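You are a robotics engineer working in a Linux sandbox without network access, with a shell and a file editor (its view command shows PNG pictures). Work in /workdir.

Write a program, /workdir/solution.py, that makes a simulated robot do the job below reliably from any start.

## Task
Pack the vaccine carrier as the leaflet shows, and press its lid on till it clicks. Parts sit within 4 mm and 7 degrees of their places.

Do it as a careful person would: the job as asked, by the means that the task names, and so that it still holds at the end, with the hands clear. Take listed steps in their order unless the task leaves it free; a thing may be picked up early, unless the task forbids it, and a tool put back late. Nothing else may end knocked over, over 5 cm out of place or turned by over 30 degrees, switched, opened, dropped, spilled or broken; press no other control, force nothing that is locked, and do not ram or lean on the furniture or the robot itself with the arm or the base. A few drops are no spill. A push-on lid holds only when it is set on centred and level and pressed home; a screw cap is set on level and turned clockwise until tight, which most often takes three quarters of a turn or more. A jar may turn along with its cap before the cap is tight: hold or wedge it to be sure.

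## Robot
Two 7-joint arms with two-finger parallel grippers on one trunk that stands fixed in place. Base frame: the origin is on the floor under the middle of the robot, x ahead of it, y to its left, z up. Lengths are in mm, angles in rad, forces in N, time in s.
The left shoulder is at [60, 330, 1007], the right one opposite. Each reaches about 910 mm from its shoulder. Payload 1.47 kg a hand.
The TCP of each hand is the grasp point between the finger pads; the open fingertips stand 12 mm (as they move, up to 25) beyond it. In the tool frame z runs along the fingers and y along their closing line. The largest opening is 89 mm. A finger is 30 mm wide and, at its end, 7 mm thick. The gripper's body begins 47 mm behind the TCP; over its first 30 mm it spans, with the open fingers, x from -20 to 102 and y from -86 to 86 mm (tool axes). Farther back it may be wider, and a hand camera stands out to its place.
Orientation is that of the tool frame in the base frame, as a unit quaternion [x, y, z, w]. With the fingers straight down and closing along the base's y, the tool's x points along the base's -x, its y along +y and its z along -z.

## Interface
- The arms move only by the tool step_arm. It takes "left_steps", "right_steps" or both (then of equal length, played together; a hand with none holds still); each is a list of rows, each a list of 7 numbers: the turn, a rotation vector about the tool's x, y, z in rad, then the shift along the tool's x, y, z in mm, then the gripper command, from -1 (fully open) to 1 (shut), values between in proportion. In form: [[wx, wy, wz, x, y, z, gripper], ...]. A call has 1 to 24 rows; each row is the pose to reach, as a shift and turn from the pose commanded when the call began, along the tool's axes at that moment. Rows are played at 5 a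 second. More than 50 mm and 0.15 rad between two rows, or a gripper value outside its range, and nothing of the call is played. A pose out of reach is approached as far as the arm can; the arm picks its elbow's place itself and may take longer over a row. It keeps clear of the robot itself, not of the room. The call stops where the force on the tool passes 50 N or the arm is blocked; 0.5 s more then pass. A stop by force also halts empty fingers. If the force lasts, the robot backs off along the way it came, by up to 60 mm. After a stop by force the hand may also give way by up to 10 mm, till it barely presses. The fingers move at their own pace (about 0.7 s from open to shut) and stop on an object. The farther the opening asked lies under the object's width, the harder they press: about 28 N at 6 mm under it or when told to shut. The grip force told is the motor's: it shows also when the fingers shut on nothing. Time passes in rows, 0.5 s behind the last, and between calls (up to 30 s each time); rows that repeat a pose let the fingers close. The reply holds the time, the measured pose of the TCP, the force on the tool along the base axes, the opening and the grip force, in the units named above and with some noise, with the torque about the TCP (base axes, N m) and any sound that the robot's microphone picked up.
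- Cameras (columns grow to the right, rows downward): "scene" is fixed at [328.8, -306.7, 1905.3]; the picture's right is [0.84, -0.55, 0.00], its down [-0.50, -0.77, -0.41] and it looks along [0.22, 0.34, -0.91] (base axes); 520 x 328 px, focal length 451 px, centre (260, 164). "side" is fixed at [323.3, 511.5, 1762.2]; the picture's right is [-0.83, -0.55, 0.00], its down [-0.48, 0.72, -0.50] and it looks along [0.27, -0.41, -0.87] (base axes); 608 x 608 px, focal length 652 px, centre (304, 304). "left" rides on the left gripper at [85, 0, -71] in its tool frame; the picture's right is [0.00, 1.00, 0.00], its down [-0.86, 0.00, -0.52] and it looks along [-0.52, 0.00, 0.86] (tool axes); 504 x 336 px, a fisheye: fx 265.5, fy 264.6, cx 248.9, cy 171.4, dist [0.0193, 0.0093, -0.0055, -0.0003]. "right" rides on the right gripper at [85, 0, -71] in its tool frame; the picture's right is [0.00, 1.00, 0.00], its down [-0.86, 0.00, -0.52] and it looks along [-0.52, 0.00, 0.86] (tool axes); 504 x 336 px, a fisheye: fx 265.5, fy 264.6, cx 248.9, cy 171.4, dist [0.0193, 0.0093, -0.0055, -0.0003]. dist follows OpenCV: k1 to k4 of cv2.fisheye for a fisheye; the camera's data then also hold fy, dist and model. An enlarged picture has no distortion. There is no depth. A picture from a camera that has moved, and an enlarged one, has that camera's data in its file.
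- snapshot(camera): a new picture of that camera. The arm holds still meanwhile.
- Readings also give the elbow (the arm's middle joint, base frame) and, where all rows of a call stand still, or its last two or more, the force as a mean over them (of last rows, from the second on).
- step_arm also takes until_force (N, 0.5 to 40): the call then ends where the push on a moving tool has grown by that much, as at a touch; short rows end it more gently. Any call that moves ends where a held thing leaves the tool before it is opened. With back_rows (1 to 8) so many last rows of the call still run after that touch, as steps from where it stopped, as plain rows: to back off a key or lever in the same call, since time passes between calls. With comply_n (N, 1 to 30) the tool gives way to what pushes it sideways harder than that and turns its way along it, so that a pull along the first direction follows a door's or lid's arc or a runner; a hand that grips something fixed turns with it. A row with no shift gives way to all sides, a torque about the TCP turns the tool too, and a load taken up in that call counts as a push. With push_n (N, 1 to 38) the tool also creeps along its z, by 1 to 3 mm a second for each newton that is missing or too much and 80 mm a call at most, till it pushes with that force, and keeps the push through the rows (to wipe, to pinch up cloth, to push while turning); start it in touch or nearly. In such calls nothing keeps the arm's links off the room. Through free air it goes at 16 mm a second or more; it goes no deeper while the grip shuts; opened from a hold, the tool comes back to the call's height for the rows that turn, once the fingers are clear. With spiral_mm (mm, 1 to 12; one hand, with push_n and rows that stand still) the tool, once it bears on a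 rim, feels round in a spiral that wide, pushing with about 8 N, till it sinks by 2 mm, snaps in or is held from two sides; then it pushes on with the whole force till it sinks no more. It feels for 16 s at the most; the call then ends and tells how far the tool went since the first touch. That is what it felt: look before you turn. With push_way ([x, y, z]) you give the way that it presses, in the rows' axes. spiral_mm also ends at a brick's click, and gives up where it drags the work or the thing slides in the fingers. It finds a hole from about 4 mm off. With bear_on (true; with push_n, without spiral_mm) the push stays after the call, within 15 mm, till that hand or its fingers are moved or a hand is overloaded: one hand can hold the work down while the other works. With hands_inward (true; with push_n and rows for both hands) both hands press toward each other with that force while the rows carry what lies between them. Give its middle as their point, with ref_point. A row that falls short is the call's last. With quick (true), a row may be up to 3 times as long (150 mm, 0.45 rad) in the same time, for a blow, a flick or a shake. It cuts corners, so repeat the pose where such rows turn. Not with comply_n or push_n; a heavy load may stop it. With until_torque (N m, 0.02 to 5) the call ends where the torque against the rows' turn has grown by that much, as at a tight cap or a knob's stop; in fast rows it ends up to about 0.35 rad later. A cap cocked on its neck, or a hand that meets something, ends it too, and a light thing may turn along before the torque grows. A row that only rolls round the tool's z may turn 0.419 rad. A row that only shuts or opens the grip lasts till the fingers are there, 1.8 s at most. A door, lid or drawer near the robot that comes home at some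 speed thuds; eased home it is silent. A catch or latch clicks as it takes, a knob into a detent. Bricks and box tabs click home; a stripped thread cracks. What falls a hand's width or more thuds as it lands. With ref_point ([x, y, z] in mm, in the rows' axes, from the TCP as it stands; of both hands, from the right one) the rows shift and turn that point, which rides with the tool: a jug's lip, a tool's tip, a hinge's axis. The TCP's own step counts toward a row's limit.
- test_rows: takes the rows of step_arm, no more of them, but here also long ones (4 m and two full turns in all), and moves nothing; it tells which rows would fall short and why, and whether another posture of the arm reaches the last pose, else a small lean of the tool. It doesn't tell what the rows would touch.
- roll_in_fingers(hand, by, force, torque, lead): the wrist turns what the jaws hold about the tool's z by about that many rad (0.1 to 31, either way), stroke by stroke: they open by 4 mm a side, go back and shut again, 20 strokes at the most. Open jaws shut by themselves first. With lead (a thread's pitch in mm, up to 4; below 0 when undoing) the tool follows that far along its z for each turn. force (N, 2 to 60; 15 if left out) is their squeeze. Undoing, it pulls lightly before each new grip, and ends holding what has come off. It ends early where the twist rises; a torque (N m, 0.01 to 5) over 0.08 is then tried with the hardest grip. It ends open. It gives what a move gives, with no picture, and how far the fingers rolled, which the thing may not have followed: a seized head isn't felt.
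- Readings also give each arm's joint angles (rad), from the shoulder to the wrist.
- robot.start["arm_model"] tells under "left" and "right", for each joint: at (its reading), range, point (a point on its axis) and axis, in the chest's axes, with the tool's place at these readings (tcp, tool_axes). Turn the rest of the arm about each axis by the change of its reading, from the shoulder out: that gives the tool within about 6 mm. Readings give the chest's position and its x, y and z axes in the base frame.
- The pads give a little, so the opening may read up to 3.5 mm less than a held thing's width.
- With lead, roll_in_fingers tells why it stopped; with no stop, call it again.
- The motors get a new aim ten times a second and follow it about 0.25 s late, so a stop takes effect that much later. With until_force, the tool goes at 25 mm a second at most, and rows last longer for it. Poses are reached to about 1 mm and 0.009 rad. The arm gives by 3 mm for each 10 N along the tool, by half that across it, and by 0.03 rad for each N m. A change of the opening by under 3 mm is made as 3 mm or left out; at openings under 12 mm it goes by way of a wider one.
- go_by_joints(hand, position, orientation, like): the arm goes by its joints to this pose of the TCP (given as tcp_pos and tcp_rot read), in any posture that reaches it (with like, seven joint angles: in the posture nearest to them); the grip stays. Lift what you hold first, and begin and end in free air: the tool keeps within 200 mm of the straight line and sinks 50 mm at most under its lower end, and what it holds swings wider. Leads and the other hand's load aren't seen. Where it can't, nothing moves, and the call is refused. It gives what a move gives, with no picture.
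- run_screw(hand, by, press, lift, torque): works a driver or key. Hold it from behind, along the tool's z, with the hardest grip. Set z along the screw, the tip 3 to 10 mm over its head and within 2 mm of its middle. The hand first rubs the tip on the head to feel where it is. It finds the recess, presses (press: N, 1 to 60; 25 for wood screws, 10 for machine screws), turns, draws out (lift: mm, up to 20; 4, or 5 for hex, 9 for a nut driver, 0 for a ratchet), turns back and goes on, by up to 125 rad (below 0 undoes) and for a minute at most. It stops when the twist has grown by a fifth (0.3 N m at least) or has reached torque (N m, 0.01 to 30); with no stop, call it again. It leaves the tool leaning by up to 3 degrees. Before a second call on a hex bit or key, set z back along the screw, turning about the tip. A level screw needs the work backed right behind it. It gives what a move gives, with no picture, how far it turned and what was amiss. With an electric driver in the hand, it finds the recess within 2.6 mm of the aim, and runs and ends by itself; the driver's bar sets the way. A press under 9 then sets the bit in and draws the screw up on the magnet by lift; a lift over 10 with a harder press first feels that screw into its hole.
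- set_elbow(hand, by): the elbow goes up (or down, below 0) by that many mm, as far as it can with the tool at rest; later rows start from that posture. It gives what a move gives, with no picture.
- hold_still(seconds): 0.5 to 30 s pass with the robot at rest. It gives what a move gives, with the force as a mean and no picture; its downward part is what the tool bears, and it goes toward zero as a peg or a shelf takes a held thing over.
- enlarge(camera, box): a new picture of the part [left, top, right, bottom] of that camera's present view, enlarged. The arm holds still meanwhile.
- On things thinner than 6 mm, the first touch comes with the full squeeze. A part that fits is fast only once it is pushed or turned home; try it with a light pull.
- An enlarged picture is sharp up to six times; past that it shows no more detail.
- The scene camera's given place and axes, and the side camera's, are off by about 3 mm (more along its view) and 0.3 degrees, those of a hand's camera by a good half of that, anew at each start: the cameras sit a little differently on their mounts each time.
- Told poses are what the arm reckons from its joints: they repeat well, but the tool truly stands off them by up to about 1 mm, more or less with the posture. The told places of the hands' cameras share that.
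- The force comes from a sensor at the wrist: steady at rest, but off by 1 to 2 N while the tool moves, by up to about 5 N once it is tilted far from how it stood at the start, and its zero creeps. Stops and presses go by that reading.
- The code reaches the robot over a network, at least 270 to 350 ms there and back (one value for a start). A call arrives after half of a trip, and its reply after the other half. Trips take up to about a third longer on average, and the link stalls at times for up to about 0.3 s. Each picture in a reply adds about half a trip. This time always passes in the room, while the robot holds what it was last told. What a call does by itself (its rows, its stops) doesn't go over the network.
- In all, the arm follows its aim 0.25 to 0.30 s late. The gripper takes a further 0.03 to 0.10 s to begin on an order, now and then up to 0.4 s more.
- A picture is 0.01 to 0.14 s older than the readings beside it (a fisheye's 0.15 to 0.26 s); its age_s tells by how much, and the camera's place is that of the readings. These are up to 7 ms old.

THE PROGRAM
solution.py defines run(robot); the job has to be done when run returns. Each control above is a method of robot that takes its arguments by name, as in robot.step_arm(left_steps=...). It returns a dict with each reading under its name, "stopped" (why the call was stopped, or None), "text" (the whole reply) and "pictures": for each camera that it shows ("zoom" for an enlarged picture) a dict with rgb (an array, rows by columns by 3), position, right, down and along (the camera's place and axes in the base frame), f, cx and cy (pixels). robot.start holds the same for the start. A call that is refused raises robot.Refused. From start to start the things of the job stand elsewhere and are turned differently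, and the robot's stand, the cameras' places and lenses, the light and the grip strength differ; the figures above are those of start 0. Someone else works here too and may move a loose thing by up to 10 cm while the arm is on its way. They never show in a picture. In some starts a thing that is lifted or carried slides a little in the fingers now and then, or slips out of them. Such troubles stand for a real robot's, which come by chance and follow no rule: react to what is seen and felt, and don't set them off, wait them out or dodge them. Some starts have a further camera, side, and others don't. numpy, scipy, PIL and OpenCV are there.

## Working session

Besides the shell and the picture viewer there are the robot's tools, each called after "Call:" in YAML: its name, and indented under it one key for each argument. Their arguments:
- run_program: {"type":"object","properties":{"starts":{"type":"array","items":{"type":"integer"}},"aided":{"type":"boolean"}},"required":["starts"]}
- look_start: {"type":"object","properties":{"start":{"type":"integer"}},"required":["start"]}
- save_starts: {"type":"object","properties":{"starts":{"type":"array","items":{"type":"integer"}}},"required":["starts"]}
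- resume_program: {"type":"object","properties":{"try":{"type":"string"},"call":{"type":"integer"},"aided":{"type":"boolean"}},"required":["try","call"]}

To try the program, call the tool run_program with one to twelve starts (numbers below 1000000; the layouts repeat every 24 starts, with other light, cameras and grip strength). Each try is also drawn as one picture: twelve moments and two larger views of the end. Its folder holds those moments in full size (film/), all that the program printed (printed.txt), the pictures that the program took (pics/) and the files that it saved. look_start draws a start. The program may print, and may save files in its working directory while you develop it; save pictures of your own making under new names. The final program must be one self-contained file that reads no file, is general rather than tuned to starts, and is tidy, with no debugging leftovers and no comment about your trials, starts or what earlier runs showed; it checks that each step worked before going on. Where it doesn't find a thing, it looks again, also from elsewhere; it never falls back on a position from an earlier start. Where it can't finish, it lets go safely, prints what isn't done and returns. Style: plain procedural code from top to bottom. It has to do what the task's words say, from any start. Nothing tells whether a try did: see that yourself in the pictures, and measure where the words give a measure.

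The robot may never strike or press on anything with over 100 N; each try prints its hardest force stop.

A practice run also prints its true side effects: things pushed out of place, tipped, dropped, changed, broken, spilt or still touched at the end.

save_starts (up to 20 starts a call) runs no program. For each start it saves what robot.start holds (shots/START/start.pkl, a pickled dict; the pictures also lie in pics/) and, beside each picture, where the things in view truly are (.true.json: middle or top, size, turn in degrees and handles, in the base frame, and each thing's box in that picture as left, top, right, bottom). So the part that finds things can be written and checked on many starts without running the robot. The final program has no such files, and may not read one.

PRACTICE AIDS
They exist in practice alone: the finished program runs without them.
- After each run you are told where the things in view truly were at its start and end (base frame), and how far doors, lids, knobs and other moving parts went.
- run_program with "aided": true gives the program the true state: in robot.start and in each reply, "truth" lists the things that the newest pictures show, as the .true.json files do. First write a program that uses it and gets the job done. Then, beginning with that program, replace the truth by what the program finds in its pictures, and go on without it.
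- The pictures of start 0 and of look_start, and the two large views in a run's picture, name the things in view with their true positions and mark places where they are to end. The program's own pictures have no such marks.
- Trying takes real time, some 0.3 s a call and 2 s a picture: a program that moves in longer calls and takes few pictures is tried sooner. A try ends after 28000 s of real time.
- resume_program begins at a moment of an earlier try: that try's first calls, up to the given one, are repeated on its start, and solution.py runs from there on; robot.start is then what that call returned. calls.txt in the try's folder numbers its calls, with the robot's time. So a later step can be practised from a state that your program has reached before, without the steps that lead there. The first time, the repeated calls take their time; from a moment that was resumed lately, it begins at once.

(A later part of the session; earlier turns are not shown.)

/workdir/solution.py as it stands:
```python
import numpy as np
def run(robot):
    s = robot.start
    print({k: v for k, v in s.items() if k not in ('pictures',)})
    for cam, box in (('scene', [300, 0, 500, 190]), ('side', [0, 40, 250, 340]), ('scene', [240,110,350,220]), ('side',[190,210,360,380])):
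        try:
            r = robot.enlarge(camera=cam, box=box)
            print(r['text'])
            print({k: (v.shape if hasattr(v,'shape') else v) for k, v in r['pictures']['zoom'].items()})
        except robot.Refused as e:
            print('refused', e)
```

View /workdir/runs/002_start0/pics/001_zoom.png

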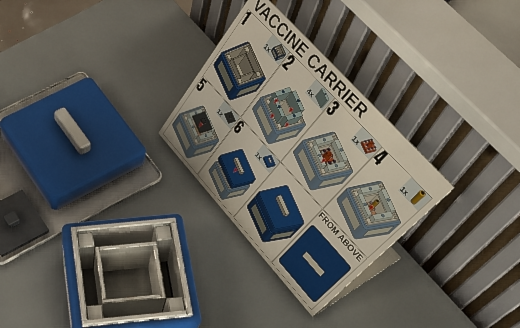

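View /workdir/runs/002_start0/pics/002_zoom.png

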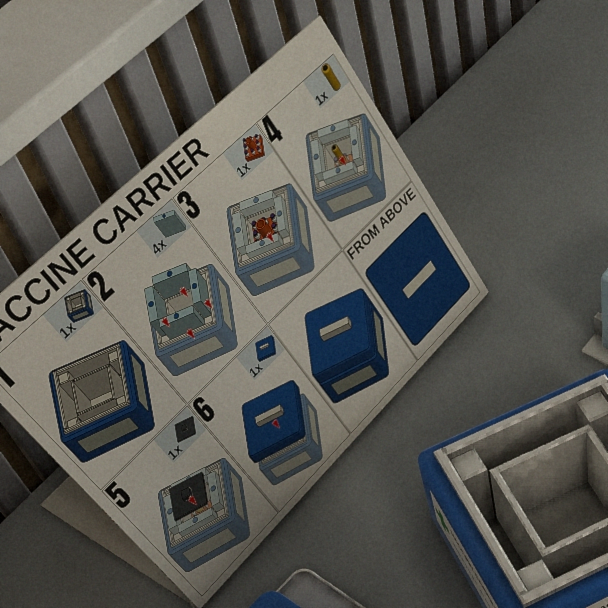

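View /workdir/runs/002_start0/pics/003_zoom.png

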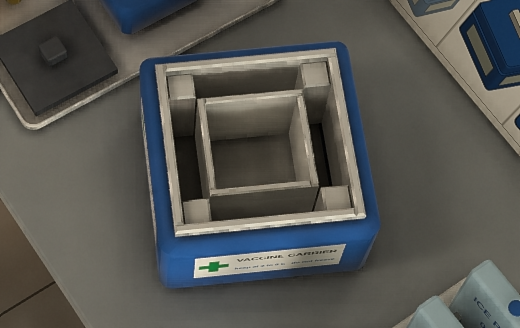

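View /workdir/runs/002_start0/film.png

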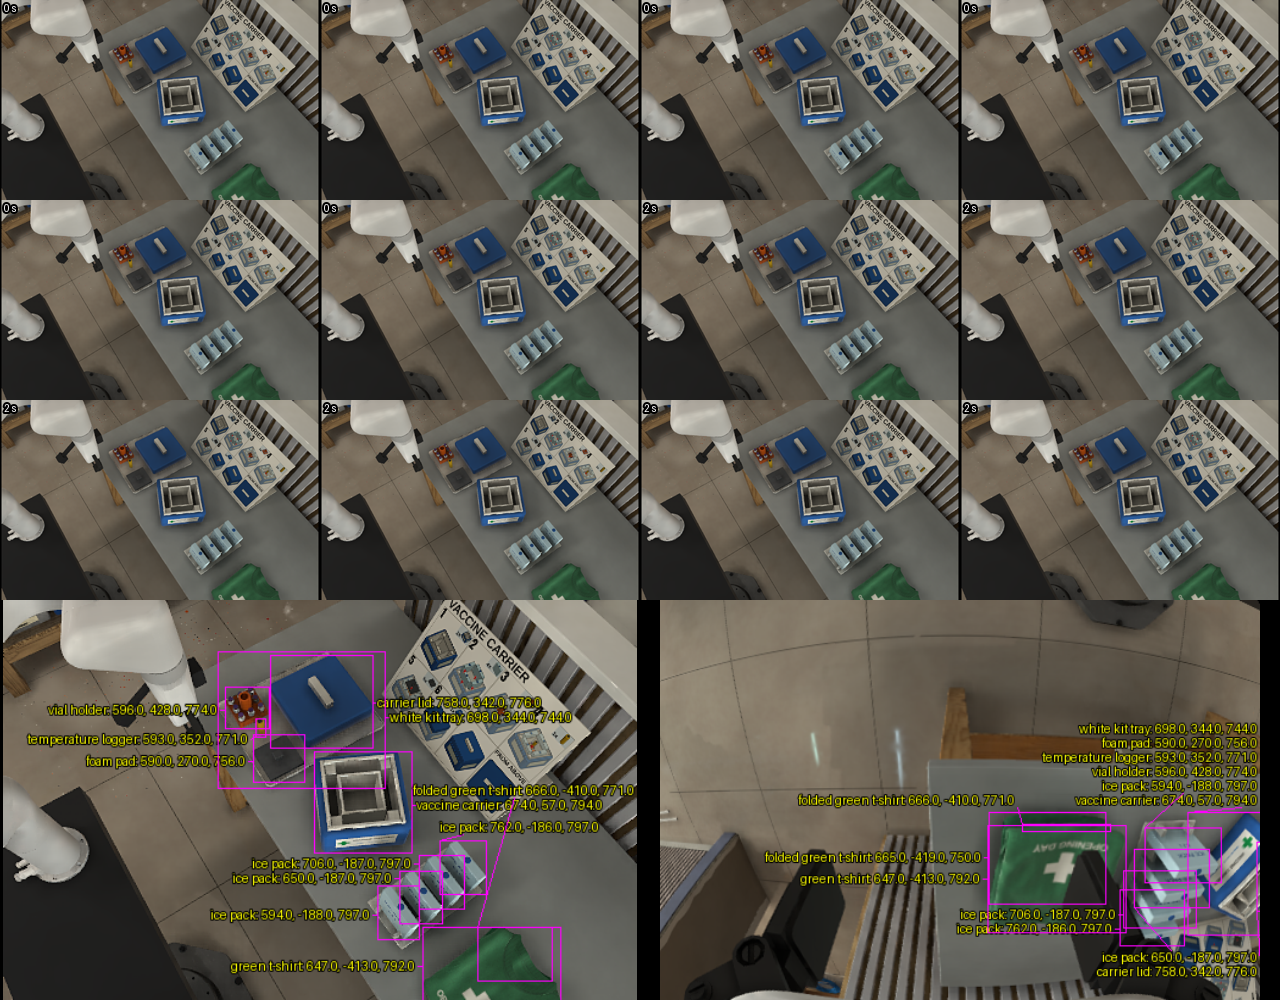

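```bash
cd /workdir; python - <<'EOF'
import pickle, json, numpy as np, cv2, glob
ims=[]
for i in range(12):
    s = pickle.load(open(f'shots/{i}/start.pkl','rb'))
    print('==',i, s['left_tcp_pos'], s['right_tcp_pos'], s['left_tcp_rot'], s['chest position'], {c:(p['rgb'].shape, p['f'], p['position'].tolist()) for c,p in s['pictures'].items()})
    th={}
    for f in glob.glob(f'shots/{i}/pics/*.true.json'):
        for t in json.load(open(f))['things']:
            th[(t['name'],tuple(t.get('centre',t.get('top',[0]))))]=t
    for k,t in sorted(th.items()):
        print('   ',t['name'],t.get('centre'),t.get('size'),t.get('yaw'),t.get('foot_top_z'))
    im=s['pictures']['scene']['rgb']
    ims.append(cv2.resize(im,(520,int(520*im.shape[0]/im.shape[1]))))
H=max(i.shape[0] for i in ims)
ims=[np.pad(i,((0,H-i.shape[0]),(0,0),(0,0))) for i in ims]
g=np.vstack([np.hstack(ims[r*3:r*3+3]) for r in range(4)])
cv2.imwrite('pics/scenes.png',g[...,::-1])
EOF
```

```text
== 0 [422.4, 285.6, 1048.0] [380.0, -570.7, 1064.0] [0.0, 1.0, 0.0, 0.0] [0.1, 0.2, 1007.1] {'scene': ((328, 520, 3), 450.6, [328.8, -306.7, 1905.3]), 'right': ((336, 504, 3), 265.5, [295.4, -571.1, 1134.7]), 'left': ((336, 504, 3), 265.5, [338.4, 285.5, 1118.2]), 'side': ((608, 608, 3), 651.6, [323.3, 511.5, 1762.2])}
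    carrier lid [758.0, 342.0, 776.0] [190.0, 190.0, 64.0] -92.0 [744.0, 808.0]
    foam pad [590.0, 270.0, 756.0] [91.0, 91.0, 24.0] -92.0 [744.0, 768.0]
    folded green t-shirt [665.0, -419.0, 750.0] [189.0, 229.0, 21.0] -91.0 [738.0, 762.0]
    folded green t-shirt [666.0, -410.0, 771.0] [189.0, 229.0, 21.0] -89.0 [761.0, 782.0]
    green t-shirt [647.0, -413.0, 792.0] None None None
    ice pack [594.0, -188.0, 797.0] [94.0, 22.0, 104.0] -89.0 [745.0, 849.0]
    ice pack [650.0, -187.0, 797.0] [94.0, 22.0, 104.0] -89.0 [745.0, 849.0]
    ice pack [706.0, -187.0, 797.0] [94.0, 22.0, 104.0] -89.0 [745.0, 849.0]
    ice pack [762.0, -186.0, 797.0] [94.0, 22.0, 104.0] -89.0 [745.0, 849.0]
    temperature logger [593.0, 352.0, 771.0] [19.0, 19.0, 55.0] -92.0 [744.0, 799.0]
    vaccine carrier [674.0, 57.0, 794.0] [190.0, 190.0, 108.0] -117.0 [740.0, 848.0]
    vial holder [596.0, 428.0, 774.0] [78.0, 78.0, 60.0] -92.0 [744.0, 804.0]
    white kit tray [698.0, 344.0, 744.0] [270.0, 330.0, 9.0] -92.0 [740.0, 749.0]
== 1 [415.4, 205.0, 1058.2] [353.3, -168.0, 1092.5] [0.0, 1.0, 0.0, 0.0] [0.0, -0.1, 1007.1] {'scene': ((328, 520, 3), 412.8, [394.4, -80.9, 1765.9]), 'right': ((336, 504, 3), 265.5, [268.8, -168.4, 1163.1]), 'left': ((336, 504, 3), 265.5, [330.9, 204.9, 1128.1]), 'side': ((608, 608, 3), 671.3, [317.7, -580.9, 1426.9])}
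    carrier lid [768.0, 315.0, 776.0] [190.0, 190.0, 64.0] -88.0 [744.0, 808.0]
    foam pad [606.0, 231.0, 756.0] [91.0, 91.0, 24.0] -88.0 [744.0, 768.0]
    ice pack [614.0, -239.0, 797.0] [94.0, 22.0, 104.0] -74.0 [745.0, 849.0]
    ice pack [668.0, -223.0, 797.0] [94.0, 22.0, 104.0] -74.0 [745.0, 849.0]
    ice pack [722.0, -208.0, 797.0] [94.0, 22.0, 104.0] -74.0 [745.0, 849.0]
    ice pack [775.0, -192.0, 797.0] [94.0, 22.0, 104.0] -74.0 [745.0, 849.0]
    temperature logger [639.0, 306.0, 771.0] [19.0, 19.0, 55.0] -9.0 [744.0, 799.0]
    vaccine carrier [692.0, -8.0, 794.0] [190.0, 190.0, 108.0] -88.0 [740.0, 848.0]
    vial holder [601.0, 389.0, 774.0] [78.0, 78.0, 60.0] -88.0 [744.0, 804.0]
    white kit tray [708.0, 313.0, 744.0] [270.0, 330.0, 9.0] -88.0 [740.0, 749.0]
== 2 [371.7, 124.7, 1093.3] [341.6, -191.2, 1112.5] [-0.001, 1.0, 0.001, 0.001] [0.0, -0.3, 1007.0] {'scene': ((328, 520, 3), 381.7, [430.1, -261.8, 1733.3]), 'right': ((336, 504, 3), 265.5, [257.1, -191.7, 1183.2]), 'left': ((336, 504, 3), 265.5, [287.5, 124.4, 1163.6]), 'side': ((608, 608, 3), 835.2, [241.9, -897.8, 1638.6])}
    carrier lid [773.0, 254.0, 776.0] [190.0, 190.0, 64.0] -88.0 [744.0, 808.0]
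    foam pad [611.0, 170.0, 756.0] [91.0, 91.0, 24.0] -88.0 [744.0, 768.0]
    ice pack [610.0, -219.0, 797.0] [94.0, 22.0, 104.0] -117.0 [745.0, 849.0]
    ice pack [660.0, -244.0, 797.0] [94.0, 22.0, 104.0] -117.0 [745.0, 849.0]
    ice pack [709.0, -270.0, 797.0] [94.0, 22.0, 104.0] -117.0 [745.0, 849.0]
    ice pack [759.0, -295.0, 797.0] [94.0, 22.0, 104.0] -117.0 [745.0, 849.0]
    temperature logger [608.0, 252.0, 771.0] [19.0, 19.0, 55.0] -88.0 [744.0, 799.0]
    vaccine carrier [672.0, -22.0, 794.0] [190.0, 190.0, 108.0] -87.0 [740.0, 848.0]
    vial holder [605.0, 328.0, 774.0] [78.0, 78.0, 60.0] -88.0 [744.0, 804.0]
== 3 [380.9, 91.3, 1112.4] [300.0, -650.7, 1116.8] [-0.001, 1.0, 0.0, 0.001] [-0.1, 0.3, 1007.0] {'scene': ((328, 520, 3), 311.3, [396.5, 79.4, 1890.9]), 'right': ((336, 504, 3), 265.5, [215.5, -651.0, 1187.6]), 'left': ((336, 504, 3), 265.5, [296.6, 90.9, 1182.5]), 'side': ((608, 608, 3), 713.2, [381.8, 583.0, 1530.6])}
    carrier lid [748.0, 123.0, 776.0] [190.0, 190.0, 64.0] -85.0 [744.0, 808.0]
    foam pad [590.0, 32.0, 756.0] [91.0, 91.0, 24.0] -85.0 [744.0, 768.0]
    ice pack [596.0, -349.0, 797.0] [94.0, 22.0, 104.0] -84.0 [745.0, 849.0]
    ice pack [651.0, -343.0, 797.0] [94.0, 22.0, 104.0] -84.0 [745.0, 849.0]
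    ice pack [707.0, -337.0, 797.0] [94.0, 22.0, 104.0] -84.0 [745.0, 849.0]
    ice pack [763.0, -332.0, 797.0] [94.0, 22.0, 104.0] -84.0 [745.0, 849.0]
    temperature logger [605.0, 111.0, 771.0] [19.0, 19.0, 55.0] -24.0 [744.0, 799.0]
    vaccine carrier [703.0, -156.0, 794.0] [190.0, 190.0, 108.0] -91.0 [740.0, 848.0]
    vial holder [577.0, 189.0, 774.0] [78.0, 78.0, 60.0] -85.0 [744.0, 804.0]
== 4 [350.9, 173.4, 1117.7] [389.0, -557.9, 1124.4] [0.0, 1.0, 0.0, 0.0] [0.1, -0.1, 1007.0] {'scene': ((328, 520, 3), 450.6, [331.8, -82.1, 1944.6]), 'right': ((336, 504, 3), 265.5, [304.5, -558.5, 1195.0]), 'left': ((336, 504, 3), 265.5, [266.7, 173.4, 1187.8]), 'side': ((608, 608, 3), 835.2, [173.4, -723.7, 2073.8])}
    carrier lid [764.0, 355.0, 776.0] [190.0, 190.0, 64.0] -87.0 [744.0, 808.0]
    foam pad [603.0, 268.0, 756.0] [91.0, 91.0, 24.0] -87.0 [744.0, 768.0]
    green t-shirt [647.0, -413.0, 792.0] None None None
    ice pack [611.0, -132.0, 797.0] [94.0, 22.0, 104.0] -88.0 [745.0, 849.0]
    ice pack [667.0, -131.0, 797.0] [94.0, 22.0, 104.0] -88.0 [745.0, 849.0]
    ice pack [723.0, -129.0, 797.0] [94.0, 22.0, 104.0] -88.0 [745.0, 849.0]
    ice pack [779.0, -128.0, 797.0] [94.0, 22.0, 104.0] -88.0 [745.0, 849.0]
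    temperature logger [599.0, 350.0, 771.0] [19.0, 19.0, 55.0] -87.0 [744.0, 799.0]
    vaccine carrier [724.0, 88.0, 794.0] [190.0, 190.0, 108.0] -94.0 [740.0, 848.0]
    vial holder [595.0, 426.0, 774.0] [78.0, 78.0, 60.0] -87.0 [744.0, 804.0]
== 5 [341.3, 192.4, 1115.7] [424.7, -183.6, 1070.2] [0.001, 1.0, 0.001, 0.0] [0.0, 0.1, 1006.9] {'scene': ((328, 520, 3), 432.6, [488.5, 40.6, 1781.3]), 'right': ((336, 504, 3), 265.5, [340.1, -184.1, 1140.7]), 'left': ((336, 504, 3), 265.5, [257.0, 192.1, 1185.8]), 'side': ((608, 608, 3), 620.7, [392.4, 682.2, 1496.9])}
    carrier lid [748.0, 324.0, 776.0] [190.0, 190.0, 64.0] -80.0 [744.0, 808.0]
    foam pad [599.0, 219.0, 756.0] [91.0, 91.0, 24.0] -80.0 [744.0, 768.0]
    ice pack [595.0, -224.0, 797.0] [94.0, 22.0, 104.0] -72.0 [745.0, 849.0]
    ice pack [648.0, -207.0, 797.0] [94.0, 22.0, 104.0] -72.0 [745.0, 849.0]
    ice pack [702.0, -190.0, 797.0] [94.0, 22.0, 104.0] -72.0 [745.0, 849.0]
    ice pack [755.0, -172.0, 797.0] [94.0, 22.0, 104.0] -72.0 [745.0, 849.0]
    ice pack rack [675.0, -198.0, 755.0] [120.0, 220.0, 30.0] -72.0 [740.0, 770.0]
    temperature logger [618.0, 306.0, 771.0] [19.0, 19.0, 55.0] 102.0 [744.0, 799.0]
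    vaccine carrier [661.0, 27.0, 794.0] [190.0, 190.0, 108.0] -96.0 [740.0, 848.0]
    vial holder [572.0, 374.0, 774.0] [78.0, 78.0, 60.0] -80.0 [744.0, 804.0]
== 6 [420.9, 191.3, 1018.7] [384.3, -565.4, 1087.3] [0.001, 1.0, 0.001, 0.0] [0.0, -0.0, 1006.9] {'scene': ((328, 520, 3), 429.6, [411.9, -101.2, 1965.8]), 'right': ((336, 504, 3), 265.5, [299.5, -566.2, 1157.9]), 'left': ((336, 504, 3), 265.5, [336.7, 191.3, 1088.9]), 'side': ((608, 608, 3), 835.2, [160.3, 596.8, 2089.5])}
    carrier lid [757.0, 352.0, 776.0] [190.0, 190.0, 64.0] -91.0 [744.0, 808.0]
    foam pad [590.0, 277.0, 756.0] [91.0, 91.0, 24.0] -91.0 [744.0, 768.0]
    green t-shirt [647.0, -413.0, 792.0] None None None
    ice pack [601.0, -185.0, 797.0] [94.0, 22.0, 104.0] -85.0 [745.0, 849.0]
    ice pack [657.0, -180.0, 797.0] [94.0, 22.0, 104.0] -85.0 [745.0, 849.0]
    ice pack [712.0, -176.0, 797.0] [94.0, 22.0, 104.0] -85.0 [745.0, 849.0]
    ice pack [768.0, -172.0, 797.0] [94.0, 22.0, 104.0] -85.0 [745.0, 849.0]
    temperature logger [633.0, 358.0, 771.0] [19.0, 19.0, 55.0] 56.0 [744.0, 799.0]
    vaccine carrier [716.0, 80.0, 794.0] [190.0, 190.0, 108.0] -81.0 [740.0, 848.0]
    vial holder [593.0, 435.0, 774.0] [78.0, 78.0, 60.0] -91.0 [744.0, 804.0]
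    white kit tray [697.0, 353.0, 744.0] [270.0, 330.0, 9.0] -91.0 [740.0, 749.0]
== 7 [387.1, 58.1, 1108.1] [431.6, -314.6, 1031.3] [0.0, 1.0, 0.0, 0.001] [-0.0, -0.0, 1007.0] {'scene': ((328, 520, 3), 450.6, [411.5, -49.4, 1757.6]), 'right': ((336, 504, 3), 265.5, [346.9, -315.0, 1102.1]), 'left': ((336, 504, 3), 265.5, [302.8, 57.6, 1177.9]), 'side': ((608, 608, 3), 835.2, [359.4, 758.0, 1740.0])}
    carrier lid [752.0, 150.0, 776.0] [190.0, 190.0, 64.0] -89.0 [744.0, 808.0]
    foam pad [588.0, 69.0, 756.0] [91.0, 91.0, 24.0] -89.0 [744.0, 768.0]
    green t-shirt [647.0, -613.0, 792.0] None None None
    ice pack [601.0, -395.0, 797.0] [94.0, 22.0, 104.0] -83.0 [745.0, 849.0]
    ice pack [657.0, -389.0, 797.0] [94.0, 22.0, 104.0] -83.0 [745.0, 849.0]
    ice pack [712.0, -382.0, 797.0] [94.0, 22.0, 104.0] -83.0 [745.0, 849.0]
    ice pack [768.0, -375.0, 797.0] [94.0, 22.0, 104.0] -83.0 [745.0, 849.0]
    ice pack rack [684.0, -385.0, 755.0] [120.0, 220.0, 30.0] -83.0 [740.0, 770.0]
    temperature logger [630.0, 146.0, 771.0] [19.0, 19.0, 55.0] -123.0 [744.0, 799.0]
    vaccine carrier [661.0, -120.0, 794.0] [190.0, 190.0, 108.0] -99.0 [740.0, 848.0]
    vial holder [585.0, 227.0, 774.0] [78.0, 78.0, 60.0] -89.0 [744.0, 804.0]
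== 8 [394.9, 239.7, 1096.6] [389.7, -557.0, 1090.8] [0.001, 1.0, 0.0, 0.0] [-0.0, 0.1, 1007.0] {'scene': ((328, 520, 3), 450.6, [404.1, -3.6, 1952.6]), 'right': ((336, 504, 3), 265.5, [305.2, -557.4, 1161.9]), 'left': ((336, 504, 3), 265.5, [310.6, 239.6, 1167.0]), 'side': ((608, 608, 3), 676.0, [336.7, 704.3, 1591.1])}
    carrier lid [755.0, 345.0, 776.0] [190.0, 190.0, 64.0] -90.0 [744.0, 808.0]
    foam pad [590.0, 267.0, 756.0] [91.0, 91.0, 24.0] -90.0 [744.0, 768.0]
    folded green t-shirt [666.0, -410.0, 771.0] [189.0, 229.0, 21.0] -89.0 [761.0, 782.0]
    green t-shirt [647.0, -413.0, 792.0] None None None
    ice pack [618.0, -108.0, 797.0] [94.0, 22.0, 104.0] -96.0 [745.0, 849.0]
    ice pack [674.0, -114.0, 797.0] [94.0, 22.0, 104.0] -96.0 [745.0, 849.0]
    ice pack [730.0, -119.0, 797.0] [94.0, 22.0, 104.0] -96.0 [745.0, 849.0]
    ice pack [785.0, -125.0, 797.0] [94.0, 22.0, 104.0] -96.0 [745.0, 849.0]
    temperature logger [613.0, 357.0, 771.0] [19.0, 19.0, 55.0] -7.0 [744.0, 799.0]
    vaccine carrier [726.0, 85.0, 794.0] [190.0, 190.0, 108.0] -98.0 [740.0, 848.0]
    vial holder [590.0, 425.0, 774.0] [78.0, 78.0, 60.0] -90.0 [744.0, 804.0]
== 9 [427.0, 178.2, 1017.3] [341.7, -614.6, 1115.9] [0.0, 1.0, 0.0, 0.0] [-0.0, -0.1, 1006.9] {'scene': ((328, 520, 3), 450.6, [325.8, 30.0, 1932.5]), 'right': ((336, 504, 3), 265.5, [257.1, -615.0, 1186.9]), 'left': ((336, 504, 3), 265.5, [342.6, 177.8, 1087.5]), 'side': ((608, 608, 3), 672.2, [413.9, 672.7, 1585.0])}
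    carrier lid [772.0, 234.0, 776.0] [190.0, 190.0, 64.0] -95.0 [744.0, 808.0]
    foam pad [601.0, 170.0, 756.0] [91.0, 91.0, 24.0] -95.0 [744.0, 768.0]
    ice pack [600.0, -257.0, 797.0] [94.0, 22.0, 104.0] -93.0 [745.0, 849.0]
    ice pack [656.0, -260.0, 797.0] [94.0, 22.0, 104.0] -93.0 [745.0, 849.0]
    ice pack [712.0, -263.0, 797.0] [94.0, 22.0, 104.0] -93.0 [745.0, 849.0]
    ice pack [768.0, -266.0, 797.0] [94.0, 22.0, 104.0] -93.0 [745.0, 849.0]
    temperature logger [608.0, 252.0, 771.0] [19.0, 19.0, 55.0] -95.0 [744.0, 799.0]
    vaccine carrier [686.0, -64.0, 794.0] [190.0, 190.0, 108.0] -92.0 [740.0, 848.0]
    vial holder [614.0, 328.0, 774.0] [78.0, 78.0, 60.0] -95.0 [744.0, 804.0]
    white kit tray [712.0, 239.0, 744.0] [270.0, 330.0, 9.0] -95.0 [740.0, 749.0]
== 10 [420.5, 193.3, 1046.9] [476.4, -634.8, 1044.4] [0.0, 1.0, 0.0, 0.0] [-0.1, 0.0, 1006.9] {'scene': ((328, 520, 3), 450.6, [181.3, -406.3, 2211.5]), 'right': ((336, 504, 3), 265.5, [391.8, -635.4, 1115.3]), 'left': ((336, 504, 3), 265.5, [336.5, 193.0, 1117.0]), 'side': ((608, 608, 3), 625.1, [368.5, 736.2, 1508.5])}
    carrier lid [764.0, 350.0, 776.0] [190.0, 190.0, 64.0] -88.0 [744.0, 808.0]
    foam pad [601.0, 267.0, 756.0] [91.0, 91.0, 24.0] -88.0 [744.0, 768.0]
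    folded green t-shirt [665.0, -419.0, 750.0] [189.0, 229.0, 21.0] -91.0 [738.0, 762.0]
    folded green t-shirt [666.0, -410.0, 771.0] [189.0, 229.0, 21.0] -89.0 [761.0, 782.0]
    green t-shirt [647.0, -413.0, 792.0] None None None
    ice pack [616.0, -137.0, 797.0] [94.0, 22.0, 104.0] -117.0 [745.0, 849.0]
    ice pack [666.0, -162.0, 797.0] [94.0, 22.0, 104.0] -117.0 [745.0, 849.0]
    ice pack [716.0, -187.0, 797.0] [94.0, 22.0, 104.0] -117.0 [745.0, 849.0]
    ice pack [766.0, -212.0, 797.0] [94.0, 22.0, 104.0] -117.0 [745.0, 849.0]
    temperature logger [584.0, 338.0, 771.0] [19.0, 19.0, 55.0] -148.0 [744.0, 799.0]
    vaccine carrier [715.0, 91.0, 794.0] [190.0, 190.0, 108.0] -90.0 [740.0, 848.0]
    vial holder [596.0, 424.0, 774.0] [78.0, 78.0, 60.0] -88.0 [744.0, 804.0]
    white kit tray [704.0, 348.0, 744.0] [270.0, 330.0, 9.0] -88.0 [740.0, 749.0]
== 11 [349.9, 176.9, 1110.0] [403.3, -228.3, 1057.4] [0.0, 1.0, 0.0, 0.0] [0.0, -0.1, 1007.2] {'scene': ((328, 520, 3), 450.6, [366.5, 39.9, 1778.7]), 'right': ((336, 504, 3), 265.5, [318.2, -228.6, 1128.0]), 'left': ((336, 504, 3), 265.5, [265.8, 176.8, 1180.0]), 'side': ((608, 608, 3), 650.4, [384.1, 710.3, 1429.8])}
    carrier lid [757.0, 264.0, 776.0] [190.0, 190.0, 64.0] -86.0 [744.0, 808.0]
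    foam pad [597.0, 176.0, 756.0] [91.0, 91.0, 24.0] -86.0 [744.0, 768.0]
    ice pack [603.0, -236.0, 797.0] [94.0, 22.0, 104.0] -103.0 [745.0, 849.0]
    ice pack [658.0, -249.0, 797.0] [94.0, 22.0, 104.0] -103.0 [745.0, 849.0]
    ice pack [712.0, -261.0, 797.0] [94.0, 22.0, 104.0] -103.0 [745.0, 849.0]
    ice pack [767.0, -274.0, 797.0] [94.0, 22.0, 104.0] -103.0 [745.0, 849.0]
    ice pack rack [685.0, -255.0, 755.0] [120.0, 220.0, 30.0] -103.0 [740.0, 770.0]
    temperature logger [610.0, 254.0, 771.0] [19.0, 19.0, 55.0] 48.0 [744.0, 799.0]
    vaccine carrier [657.0, -33.0, 794.0] [190.0, 190.0, 108.0] -102.0 [740.0, 848.0]
    vial holder [587.0, 334.0, 774.0] [78.0, 78.0, 60.0] -86.0 [744.0, 804.0]
```

View /workdir/pics/scenes.png

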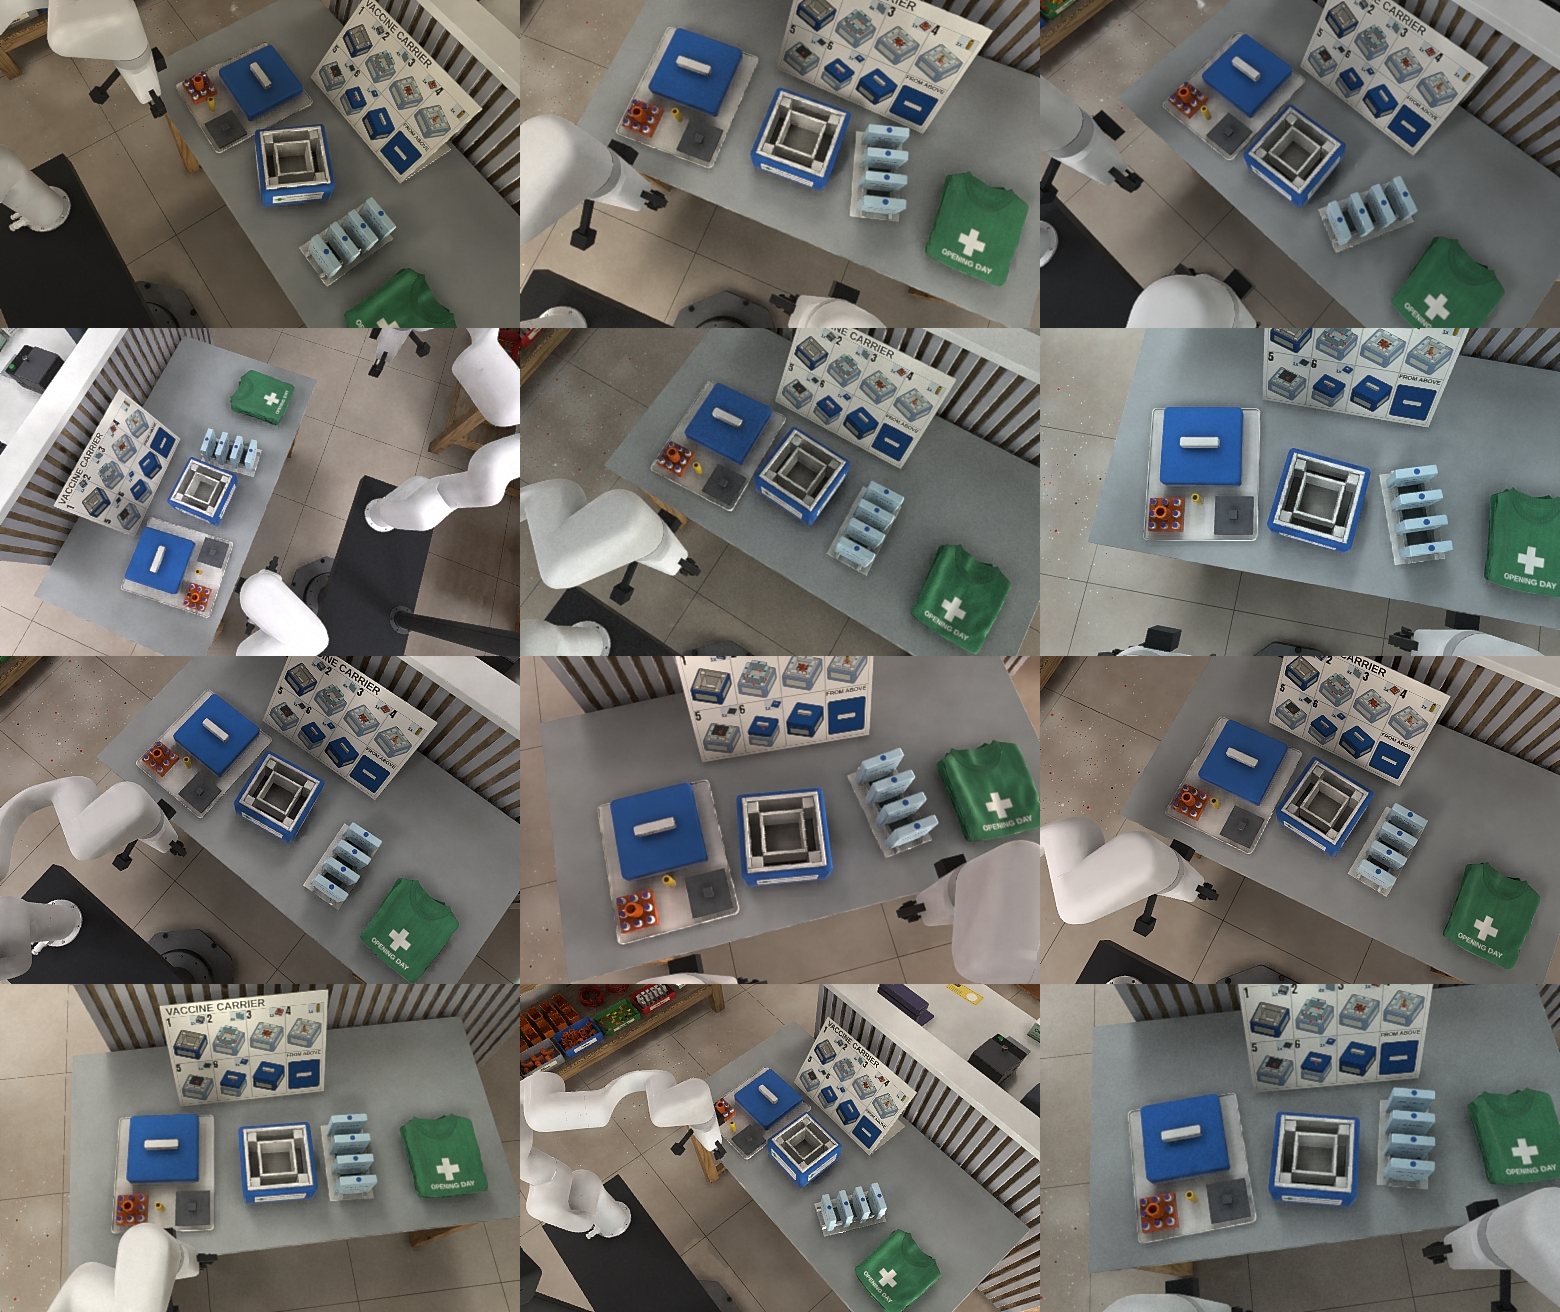

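```bash
cd /workdir; mkdir -p dev; cat > dev/base.py <<'EOF'
import numpy as np, pickle, cv2
from scipy.spatial.transform import Rotation as Rot
S = {}
def down(yaw, pitch=0.0):
    return Rot.from_euler('z', yaw).as_matrix() @ Rot.from_euler('y', pitch).as_matrix() @ np.diag([-1.0, 1.0, -1.0])
def pose(h):
    r = S['r']
    return np.array(r[h + '_tcp_pos'], float), Rot.from_quat(r[h + '_tcp_rot']).as_matrix()
def call(name, **kw):
    r = getattr(S['robot'], name)(**kw)
    if 'left_tcp_pos' in r:
        S['r'] = r
    return r
def move(h, p, R=None, grip=None, step=40, hold=0, **kw):
    if grip is not None: S['g' + h] = grip
    g = S.get('g' + h, -1)
    for _ in range(6):
        p0, R0 = pose(h)
        if R is None: R = R0
        d = R0.T @ (np.array(p, float) - p0)
        w = Rot.from_matrix(R0.T @ R).as_rotvec()
        n = max(1, int(np.ceil(max(np.linalg.norm(d) / step, np.linalg.norm(w) / 0.13))))
        rows = [list(w * k / n) + list(d * k / n) + [g] for k in range(1, n + 1)]
        rows += [rows[-1]] * hold
        r = call('step_arm', **{h + '_steps': [[float(x) for x in q] for q in rows[:24]]}, **kw)
        if r['stopped'] or len(rows) <= 24: break
    return r
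def keep(name, obj):
    pickle.dump(obj, open(name + '.pkl', 'wb'))
def show(r, h):
    print(f"t={r['t']} p={r[h+'_tcp_pos']} q={r[h+'_tcp_rot']} F={r[h+'_contact_force']} M={r[h+'_moment']} w={r[h+'_width']} gf={r[h+'_grip_force']} stop={r['stopped']}")
EOF
cat dev/base.py > solution.py; cat >> solution.py <<'EOF'
def run(robot):
    S['robot'] = robot; S['r'] = robot.start
    shots = {}
    def shot(name, h, box=None):
        r = call('snapshot', camera=h) if box is None else call('enlarge', camera=h, box=box)
        p = list(r['pictures'].values())[0]
        shots[name] = (p, pose(h), r.get('truth'))
        cv2.imwrite(name + '.png', p['rgb'][..., ::-1])
    r = move('left', [674, 57, 1000], down(np.radians(-27)))
    print(r['text']); print(r.keys(), r['pictures'].keys())
    shot('c0', 'left')
    r = move('left', [674+40, 57-20, 930], down(np.radians(-27)))
    shot('c1', 'left'); shot('c1z', 'left', [100, 20, 400, 220])
    r = move('left', [674+85*0.89, 57-85*.454, 960], down(np.radians(-27)))
    shot('c2', 'left'); shot('c2z', 'left', [100, 0, 400, 200])
    r = move('left', [596, 350, 960], down(0))
    r = move('left', [596, 400, 860], down(0))
    shot('v0', 'left'); shot('v0z', 'left', [170, 80, 440, 260])
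    r = move('left', [590, 290, 860], down(0))
    shot('f0', 'left');  shot('f0z', 'left', [110, 80, 380, 260])
    r = move('left', [740, 340, 900], down(0))
    shot('l0', 'left')
    r = move('right', [640, -187, 950], down(0))
    shot('p0', 'right'); shot('p0z', 'right', [120, 40, 390, 220])
    r = move('right', [680, -187, 950], down(np.radians(90)))
    print(r['text'])
    shot('p1', 'right'); shot('p1z', 'right', [100, 60, 400, 260])
    keep('shots', shots)
EOF
```

```text
(no output)
```

Call:
run_program:
  starts: [0]
  aided: true

```text
start 0: the program ran to its end; ended at 29 s after 23 calls; force stops 0; side effects: none; picture: runs/003_start0/film.png
truly, at the start (base frame, mm): vaccine carrier middle [674.0, 57.0, 794.0], turned -117.0 degrees; ice pack middle [594.0, -188.0, 797.0], turned -89.0 degrees; ice pack middle [650.0, -187.0, 797.0], turned -89.0 degrees; ice pack middle [706.0, -187.0, 797.0], turned -89.0 degrees; ice pack middle [762.0, -186.0, 797.0], turned -89.0 degrees; vial holder middle [596.0, 428.0, 774.0], turned -92.0 degrees; temperature logger middle [593.0, 352.0, 771.0], turned -92.0 degrees; foam pad middle [590.0, 270.0, 756.0], turned -92.0 degrees; carrier lid middle [758.0, 342.0, 776.0], turned -92.0 degrees; green t-shirt middle [647.0, -413.0, 792.0], its own corners (two of the hem, then the upper outer ends) [[757.0, -388.0, 795.0], [754.0, -464.0, 789.0], [675.0, -480.0, 791.0], [678.0, -351.0, 792.0]], the middle of its top edge [759.0, -411.0, 791.0], 28% lying open; white kit tray middle [698.0, 344.0, 744.0], turned -92.0 degrees; folded green t-shirt middle [666.0, -410.0, 771.0], turned -89.0 degrees; folded green t-shirt middle [665.0, -419.0, 750.0], turned -91.0 degrees
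truly, at the end (base frame, mm): vaccine carrier middle [674.0, 57.0, 794.0], turned -117.0 degrees; ice pack middle [594.0, -188.0, 797.0], turned -89.0 degrees; ice pack middle [650.0, -187.0, 797.0], turned -89.0 degrees; ice pack middle [706.0, -187.0, 797.0], turned -89.0 degrees; ice pack middle [762.0, -186.0, 797.0], turned -89.0 degrees; vial holder middle [596.0, 428.0, 774.0], turned -92.0 degrees; temperature logger middle [593.0, 352.0, 771.0], turned -92.0 degrees; foam pad middle [590.0, 270.0, 756.0], turned -92.0 degrees; carrier lid middle [758.0, 342.0, 776.0], turned -92.0 degrees; white kit tray middle [698.0, 344.0, 744.0], turned -92.0 degrees; ice pack rack middle [678.0, -187.0, 755.0], turned -89.0 degrees; green t-shirt middle [647.0, -413.0, 792.0], its own corners (two of the hem, then the upper outer ends) [[757.0, -388.0, 795.0], [754.0, -464.0, 789.0], [675.0, -480.0, 791.0], [678.0, -351.0, 792.0]], the middle of its top edge [759.0, -411.0, 791.0], 28% lying open; folded green t-shirt middle [666.0, -410.0, 771.0], turned -89.0 degrees; folded green t-shirt middle [665.0, -419.0, 750.0], turned -91.0 degrees; carrier leaflet middle [1000.0, 75.0, 873.0], turned -90.0 degrees
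t: 3.3
left_tcp_pos: [674.4, 57.6, 999.3]
left_tcp_rot: [0.234, 0.972, -0.002, -0.002]
left_contact_force: [-0.3, 0.4, 0.3]
left_moment: [-0.06, -0.05, 0.0]
left_width: 88.8
left_grip_force: 0.0
left_joint angles: [0.227, 0.909, 0.536, 0.66, -0.412, 1.644, -3.067]
left_elbow: [306.1, 245.9, 1152.1]
right_tcp_pos: [380.0, -570.7, 1064.0]
right_tcp_rot: [0.0, 1.0, 0.0, 0.0]
right_contact_force: [0.1, -0.1, 0.2]
right_moment: [0.01, 0.02, 0.0]
right_width: 88.8
right_grip_force: 0.1
right_joint angles: [-0.831, -0.271, 0.161, 2.039, 0.044, 1.37, 2.457]
right_elbow: [47.0, -302.9, 1303.1]
left joints allow a turn about the tool's z of: [0.0, -6.283]
chest position: [0.1, 0.2, 1007.1]
chest axes: [[1.0, 0.0, 0.0], [0.0, 1.0, 0.0], [0.0, 0.0, 1.0]]
dict_keys(['stopped', 'text', 't', 'left_tcp_pos', 'left_tcp_rot', 'left_contact_force', 'left_moment', 'left_width', 'left_grip_force', 'left_joint angles', 'left_elbow', 'right_tcp_pos', 'right_tcp_rot', 'right_contact_force', 'right_moment', 'right_width', 'right_grip_force', 'right_joint angles', 'right_elbow', "left joints allow a turn about the tool's z of", 'chest position', 'chest axes', 'truth', 'pictures']) dict_keys([])
t: 28.4
left_tcp_pos: [739.5, 339.3, 901.6]
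left_tcp_rot: [0.002, 1.0, 0.001, 0.002]
left_contact_force: [0.4, 0.4, 0.2]
left_moment: [-0.06, 0.05, 0.0]
left_width: 88.8
left_grip_force: 0.1
left_joint angles: [-0.356, 0.934, 0.688, 0.988, -0.55, 1.377, -2.93]
left_elbow: [315.1, 389.1, 1149.1]
right_tcp_pos: [680.2, -186.0, 950.9]
right_tcp_rot: [0.707, -0.707, -0.001, 0.001]
right_contact_force: [-0.1, 0.1, 0.0]
right_moment: [-0.01, -0.02, 0.01]
right_width: 88.8
right_grip_force: 0.1
right_joint angles: [-2.454, -0.723, 2.405, 1.223, 0.471, 1.365, 1.557]
right_elbow: [255.0, -215.0, 1201.1]
right joints allow a turn about the tool's z of: [1.571, -4.712]
chest position: [0.1, 0.2, 1007.1]
chest axes: [[1.0, 0.0, 0.0], [0.0, 1.0, 0.0], [0.0, 0.0, 1.0]]
```

```bash
cd /workdir; ls runs/003_start0 runs/003_start0/pics; cat runs/003_start0/calls.txt; cat > dev/tile.py <<'EOF'
import sys, cv2, numpy as np
def tile(files, out, cols=3, scale=1.0):
    ims=[cv2.imread(f) if isinstance(f,str) else f for f in files]
    ims=[cv2.resize(i,None,fx=scale,fy=scale,interpolation=cv2.INTER_CUBIC) if scale!=1 else i for i in ims]
    H=max(i.shape[0] for i in ims); W=max(i.shape[1] for i in ims)
    ims=[np.pad(i,((0,H-i.shape[0]),(0,W-i.shape[1]),(0,0))) for i in ims]
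    while len(ims)%cols: ims.append(np.zeros_like(ims[0]))
    cv2.imwrite(out,np.vstack([np.hstack(ims[r:r+cols]) for r in range(0,len(ims),cols)]))
if __name__=='__main__':
    tile(sys.argv[4:],sys.argv[1],int(sys.argv[2]),float(sys.argv[3]))
EOF
cd runs/003_start0; python ../../dev/tile.py ../../pics/a.png 3 1 c0.png c1.png c1z.png c2.png c2z.png l0.png v0.png v0z.png f0.png f0z.png p0.png p0z.png p1.png p1z.png
```

```text
runs/003_start0:
c0.png
c1.png
c1z.png
c2.png
c2z.png
calls.txt
f0.png
f0z.png
film
film.png
l0.png
p0.png
p0z.png
p1.png
p1z.png
pics
printed.txt
shots.pkl
solution.py
v0.png
v0z.png

runs/003_start0/pics:
000_left.json
000_left.png
000_right.json
000_right.png
000_scene.json
000_scene.png
000_side.json
000_side.png
002_left.json
002_left.png
005_left.json
005_left.png
006_zoom.json
006_zoom.png
008_left.json
008_left.png
009_zoom.json
009_zoom.png
013_left.json
013_left.png
014_zoom.json
014_zoom.png
016_left.json
016_left.png
018_zoom.json
018_zoom.png
020_left.json
020_left.png
023_right.json
023_right.png
024_zoom.json
024_zoom.png
026_right.json
026_right.png
027_zoom.json
027_zoom.png
1 3.3 s step_arm
2 3.6 s snapshot
3 5.2 s step_arm
4 5.5 s snapshot
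5 6.0 s enlarge
6 7.2 s step_arm
7 7.5 s snapshot
8 8.0 s enlarge
9 10.9 s step_arm
10 12.5 s step_arm
11 13.0 s snapshot
12 13.5 s enlarge
13 15.9 s step_arm
14 16.2 s snapshot
15 16.6 s enlarge
16 19.4 s step_arm
17 19.7 s snapshot
18 24.0 s step_arm
19 24.3 s snapshot
20 24.8 s enlarge
21 28.4 s step_arm
22 28.7 s snapshot
23 29.2 s enlarge
```

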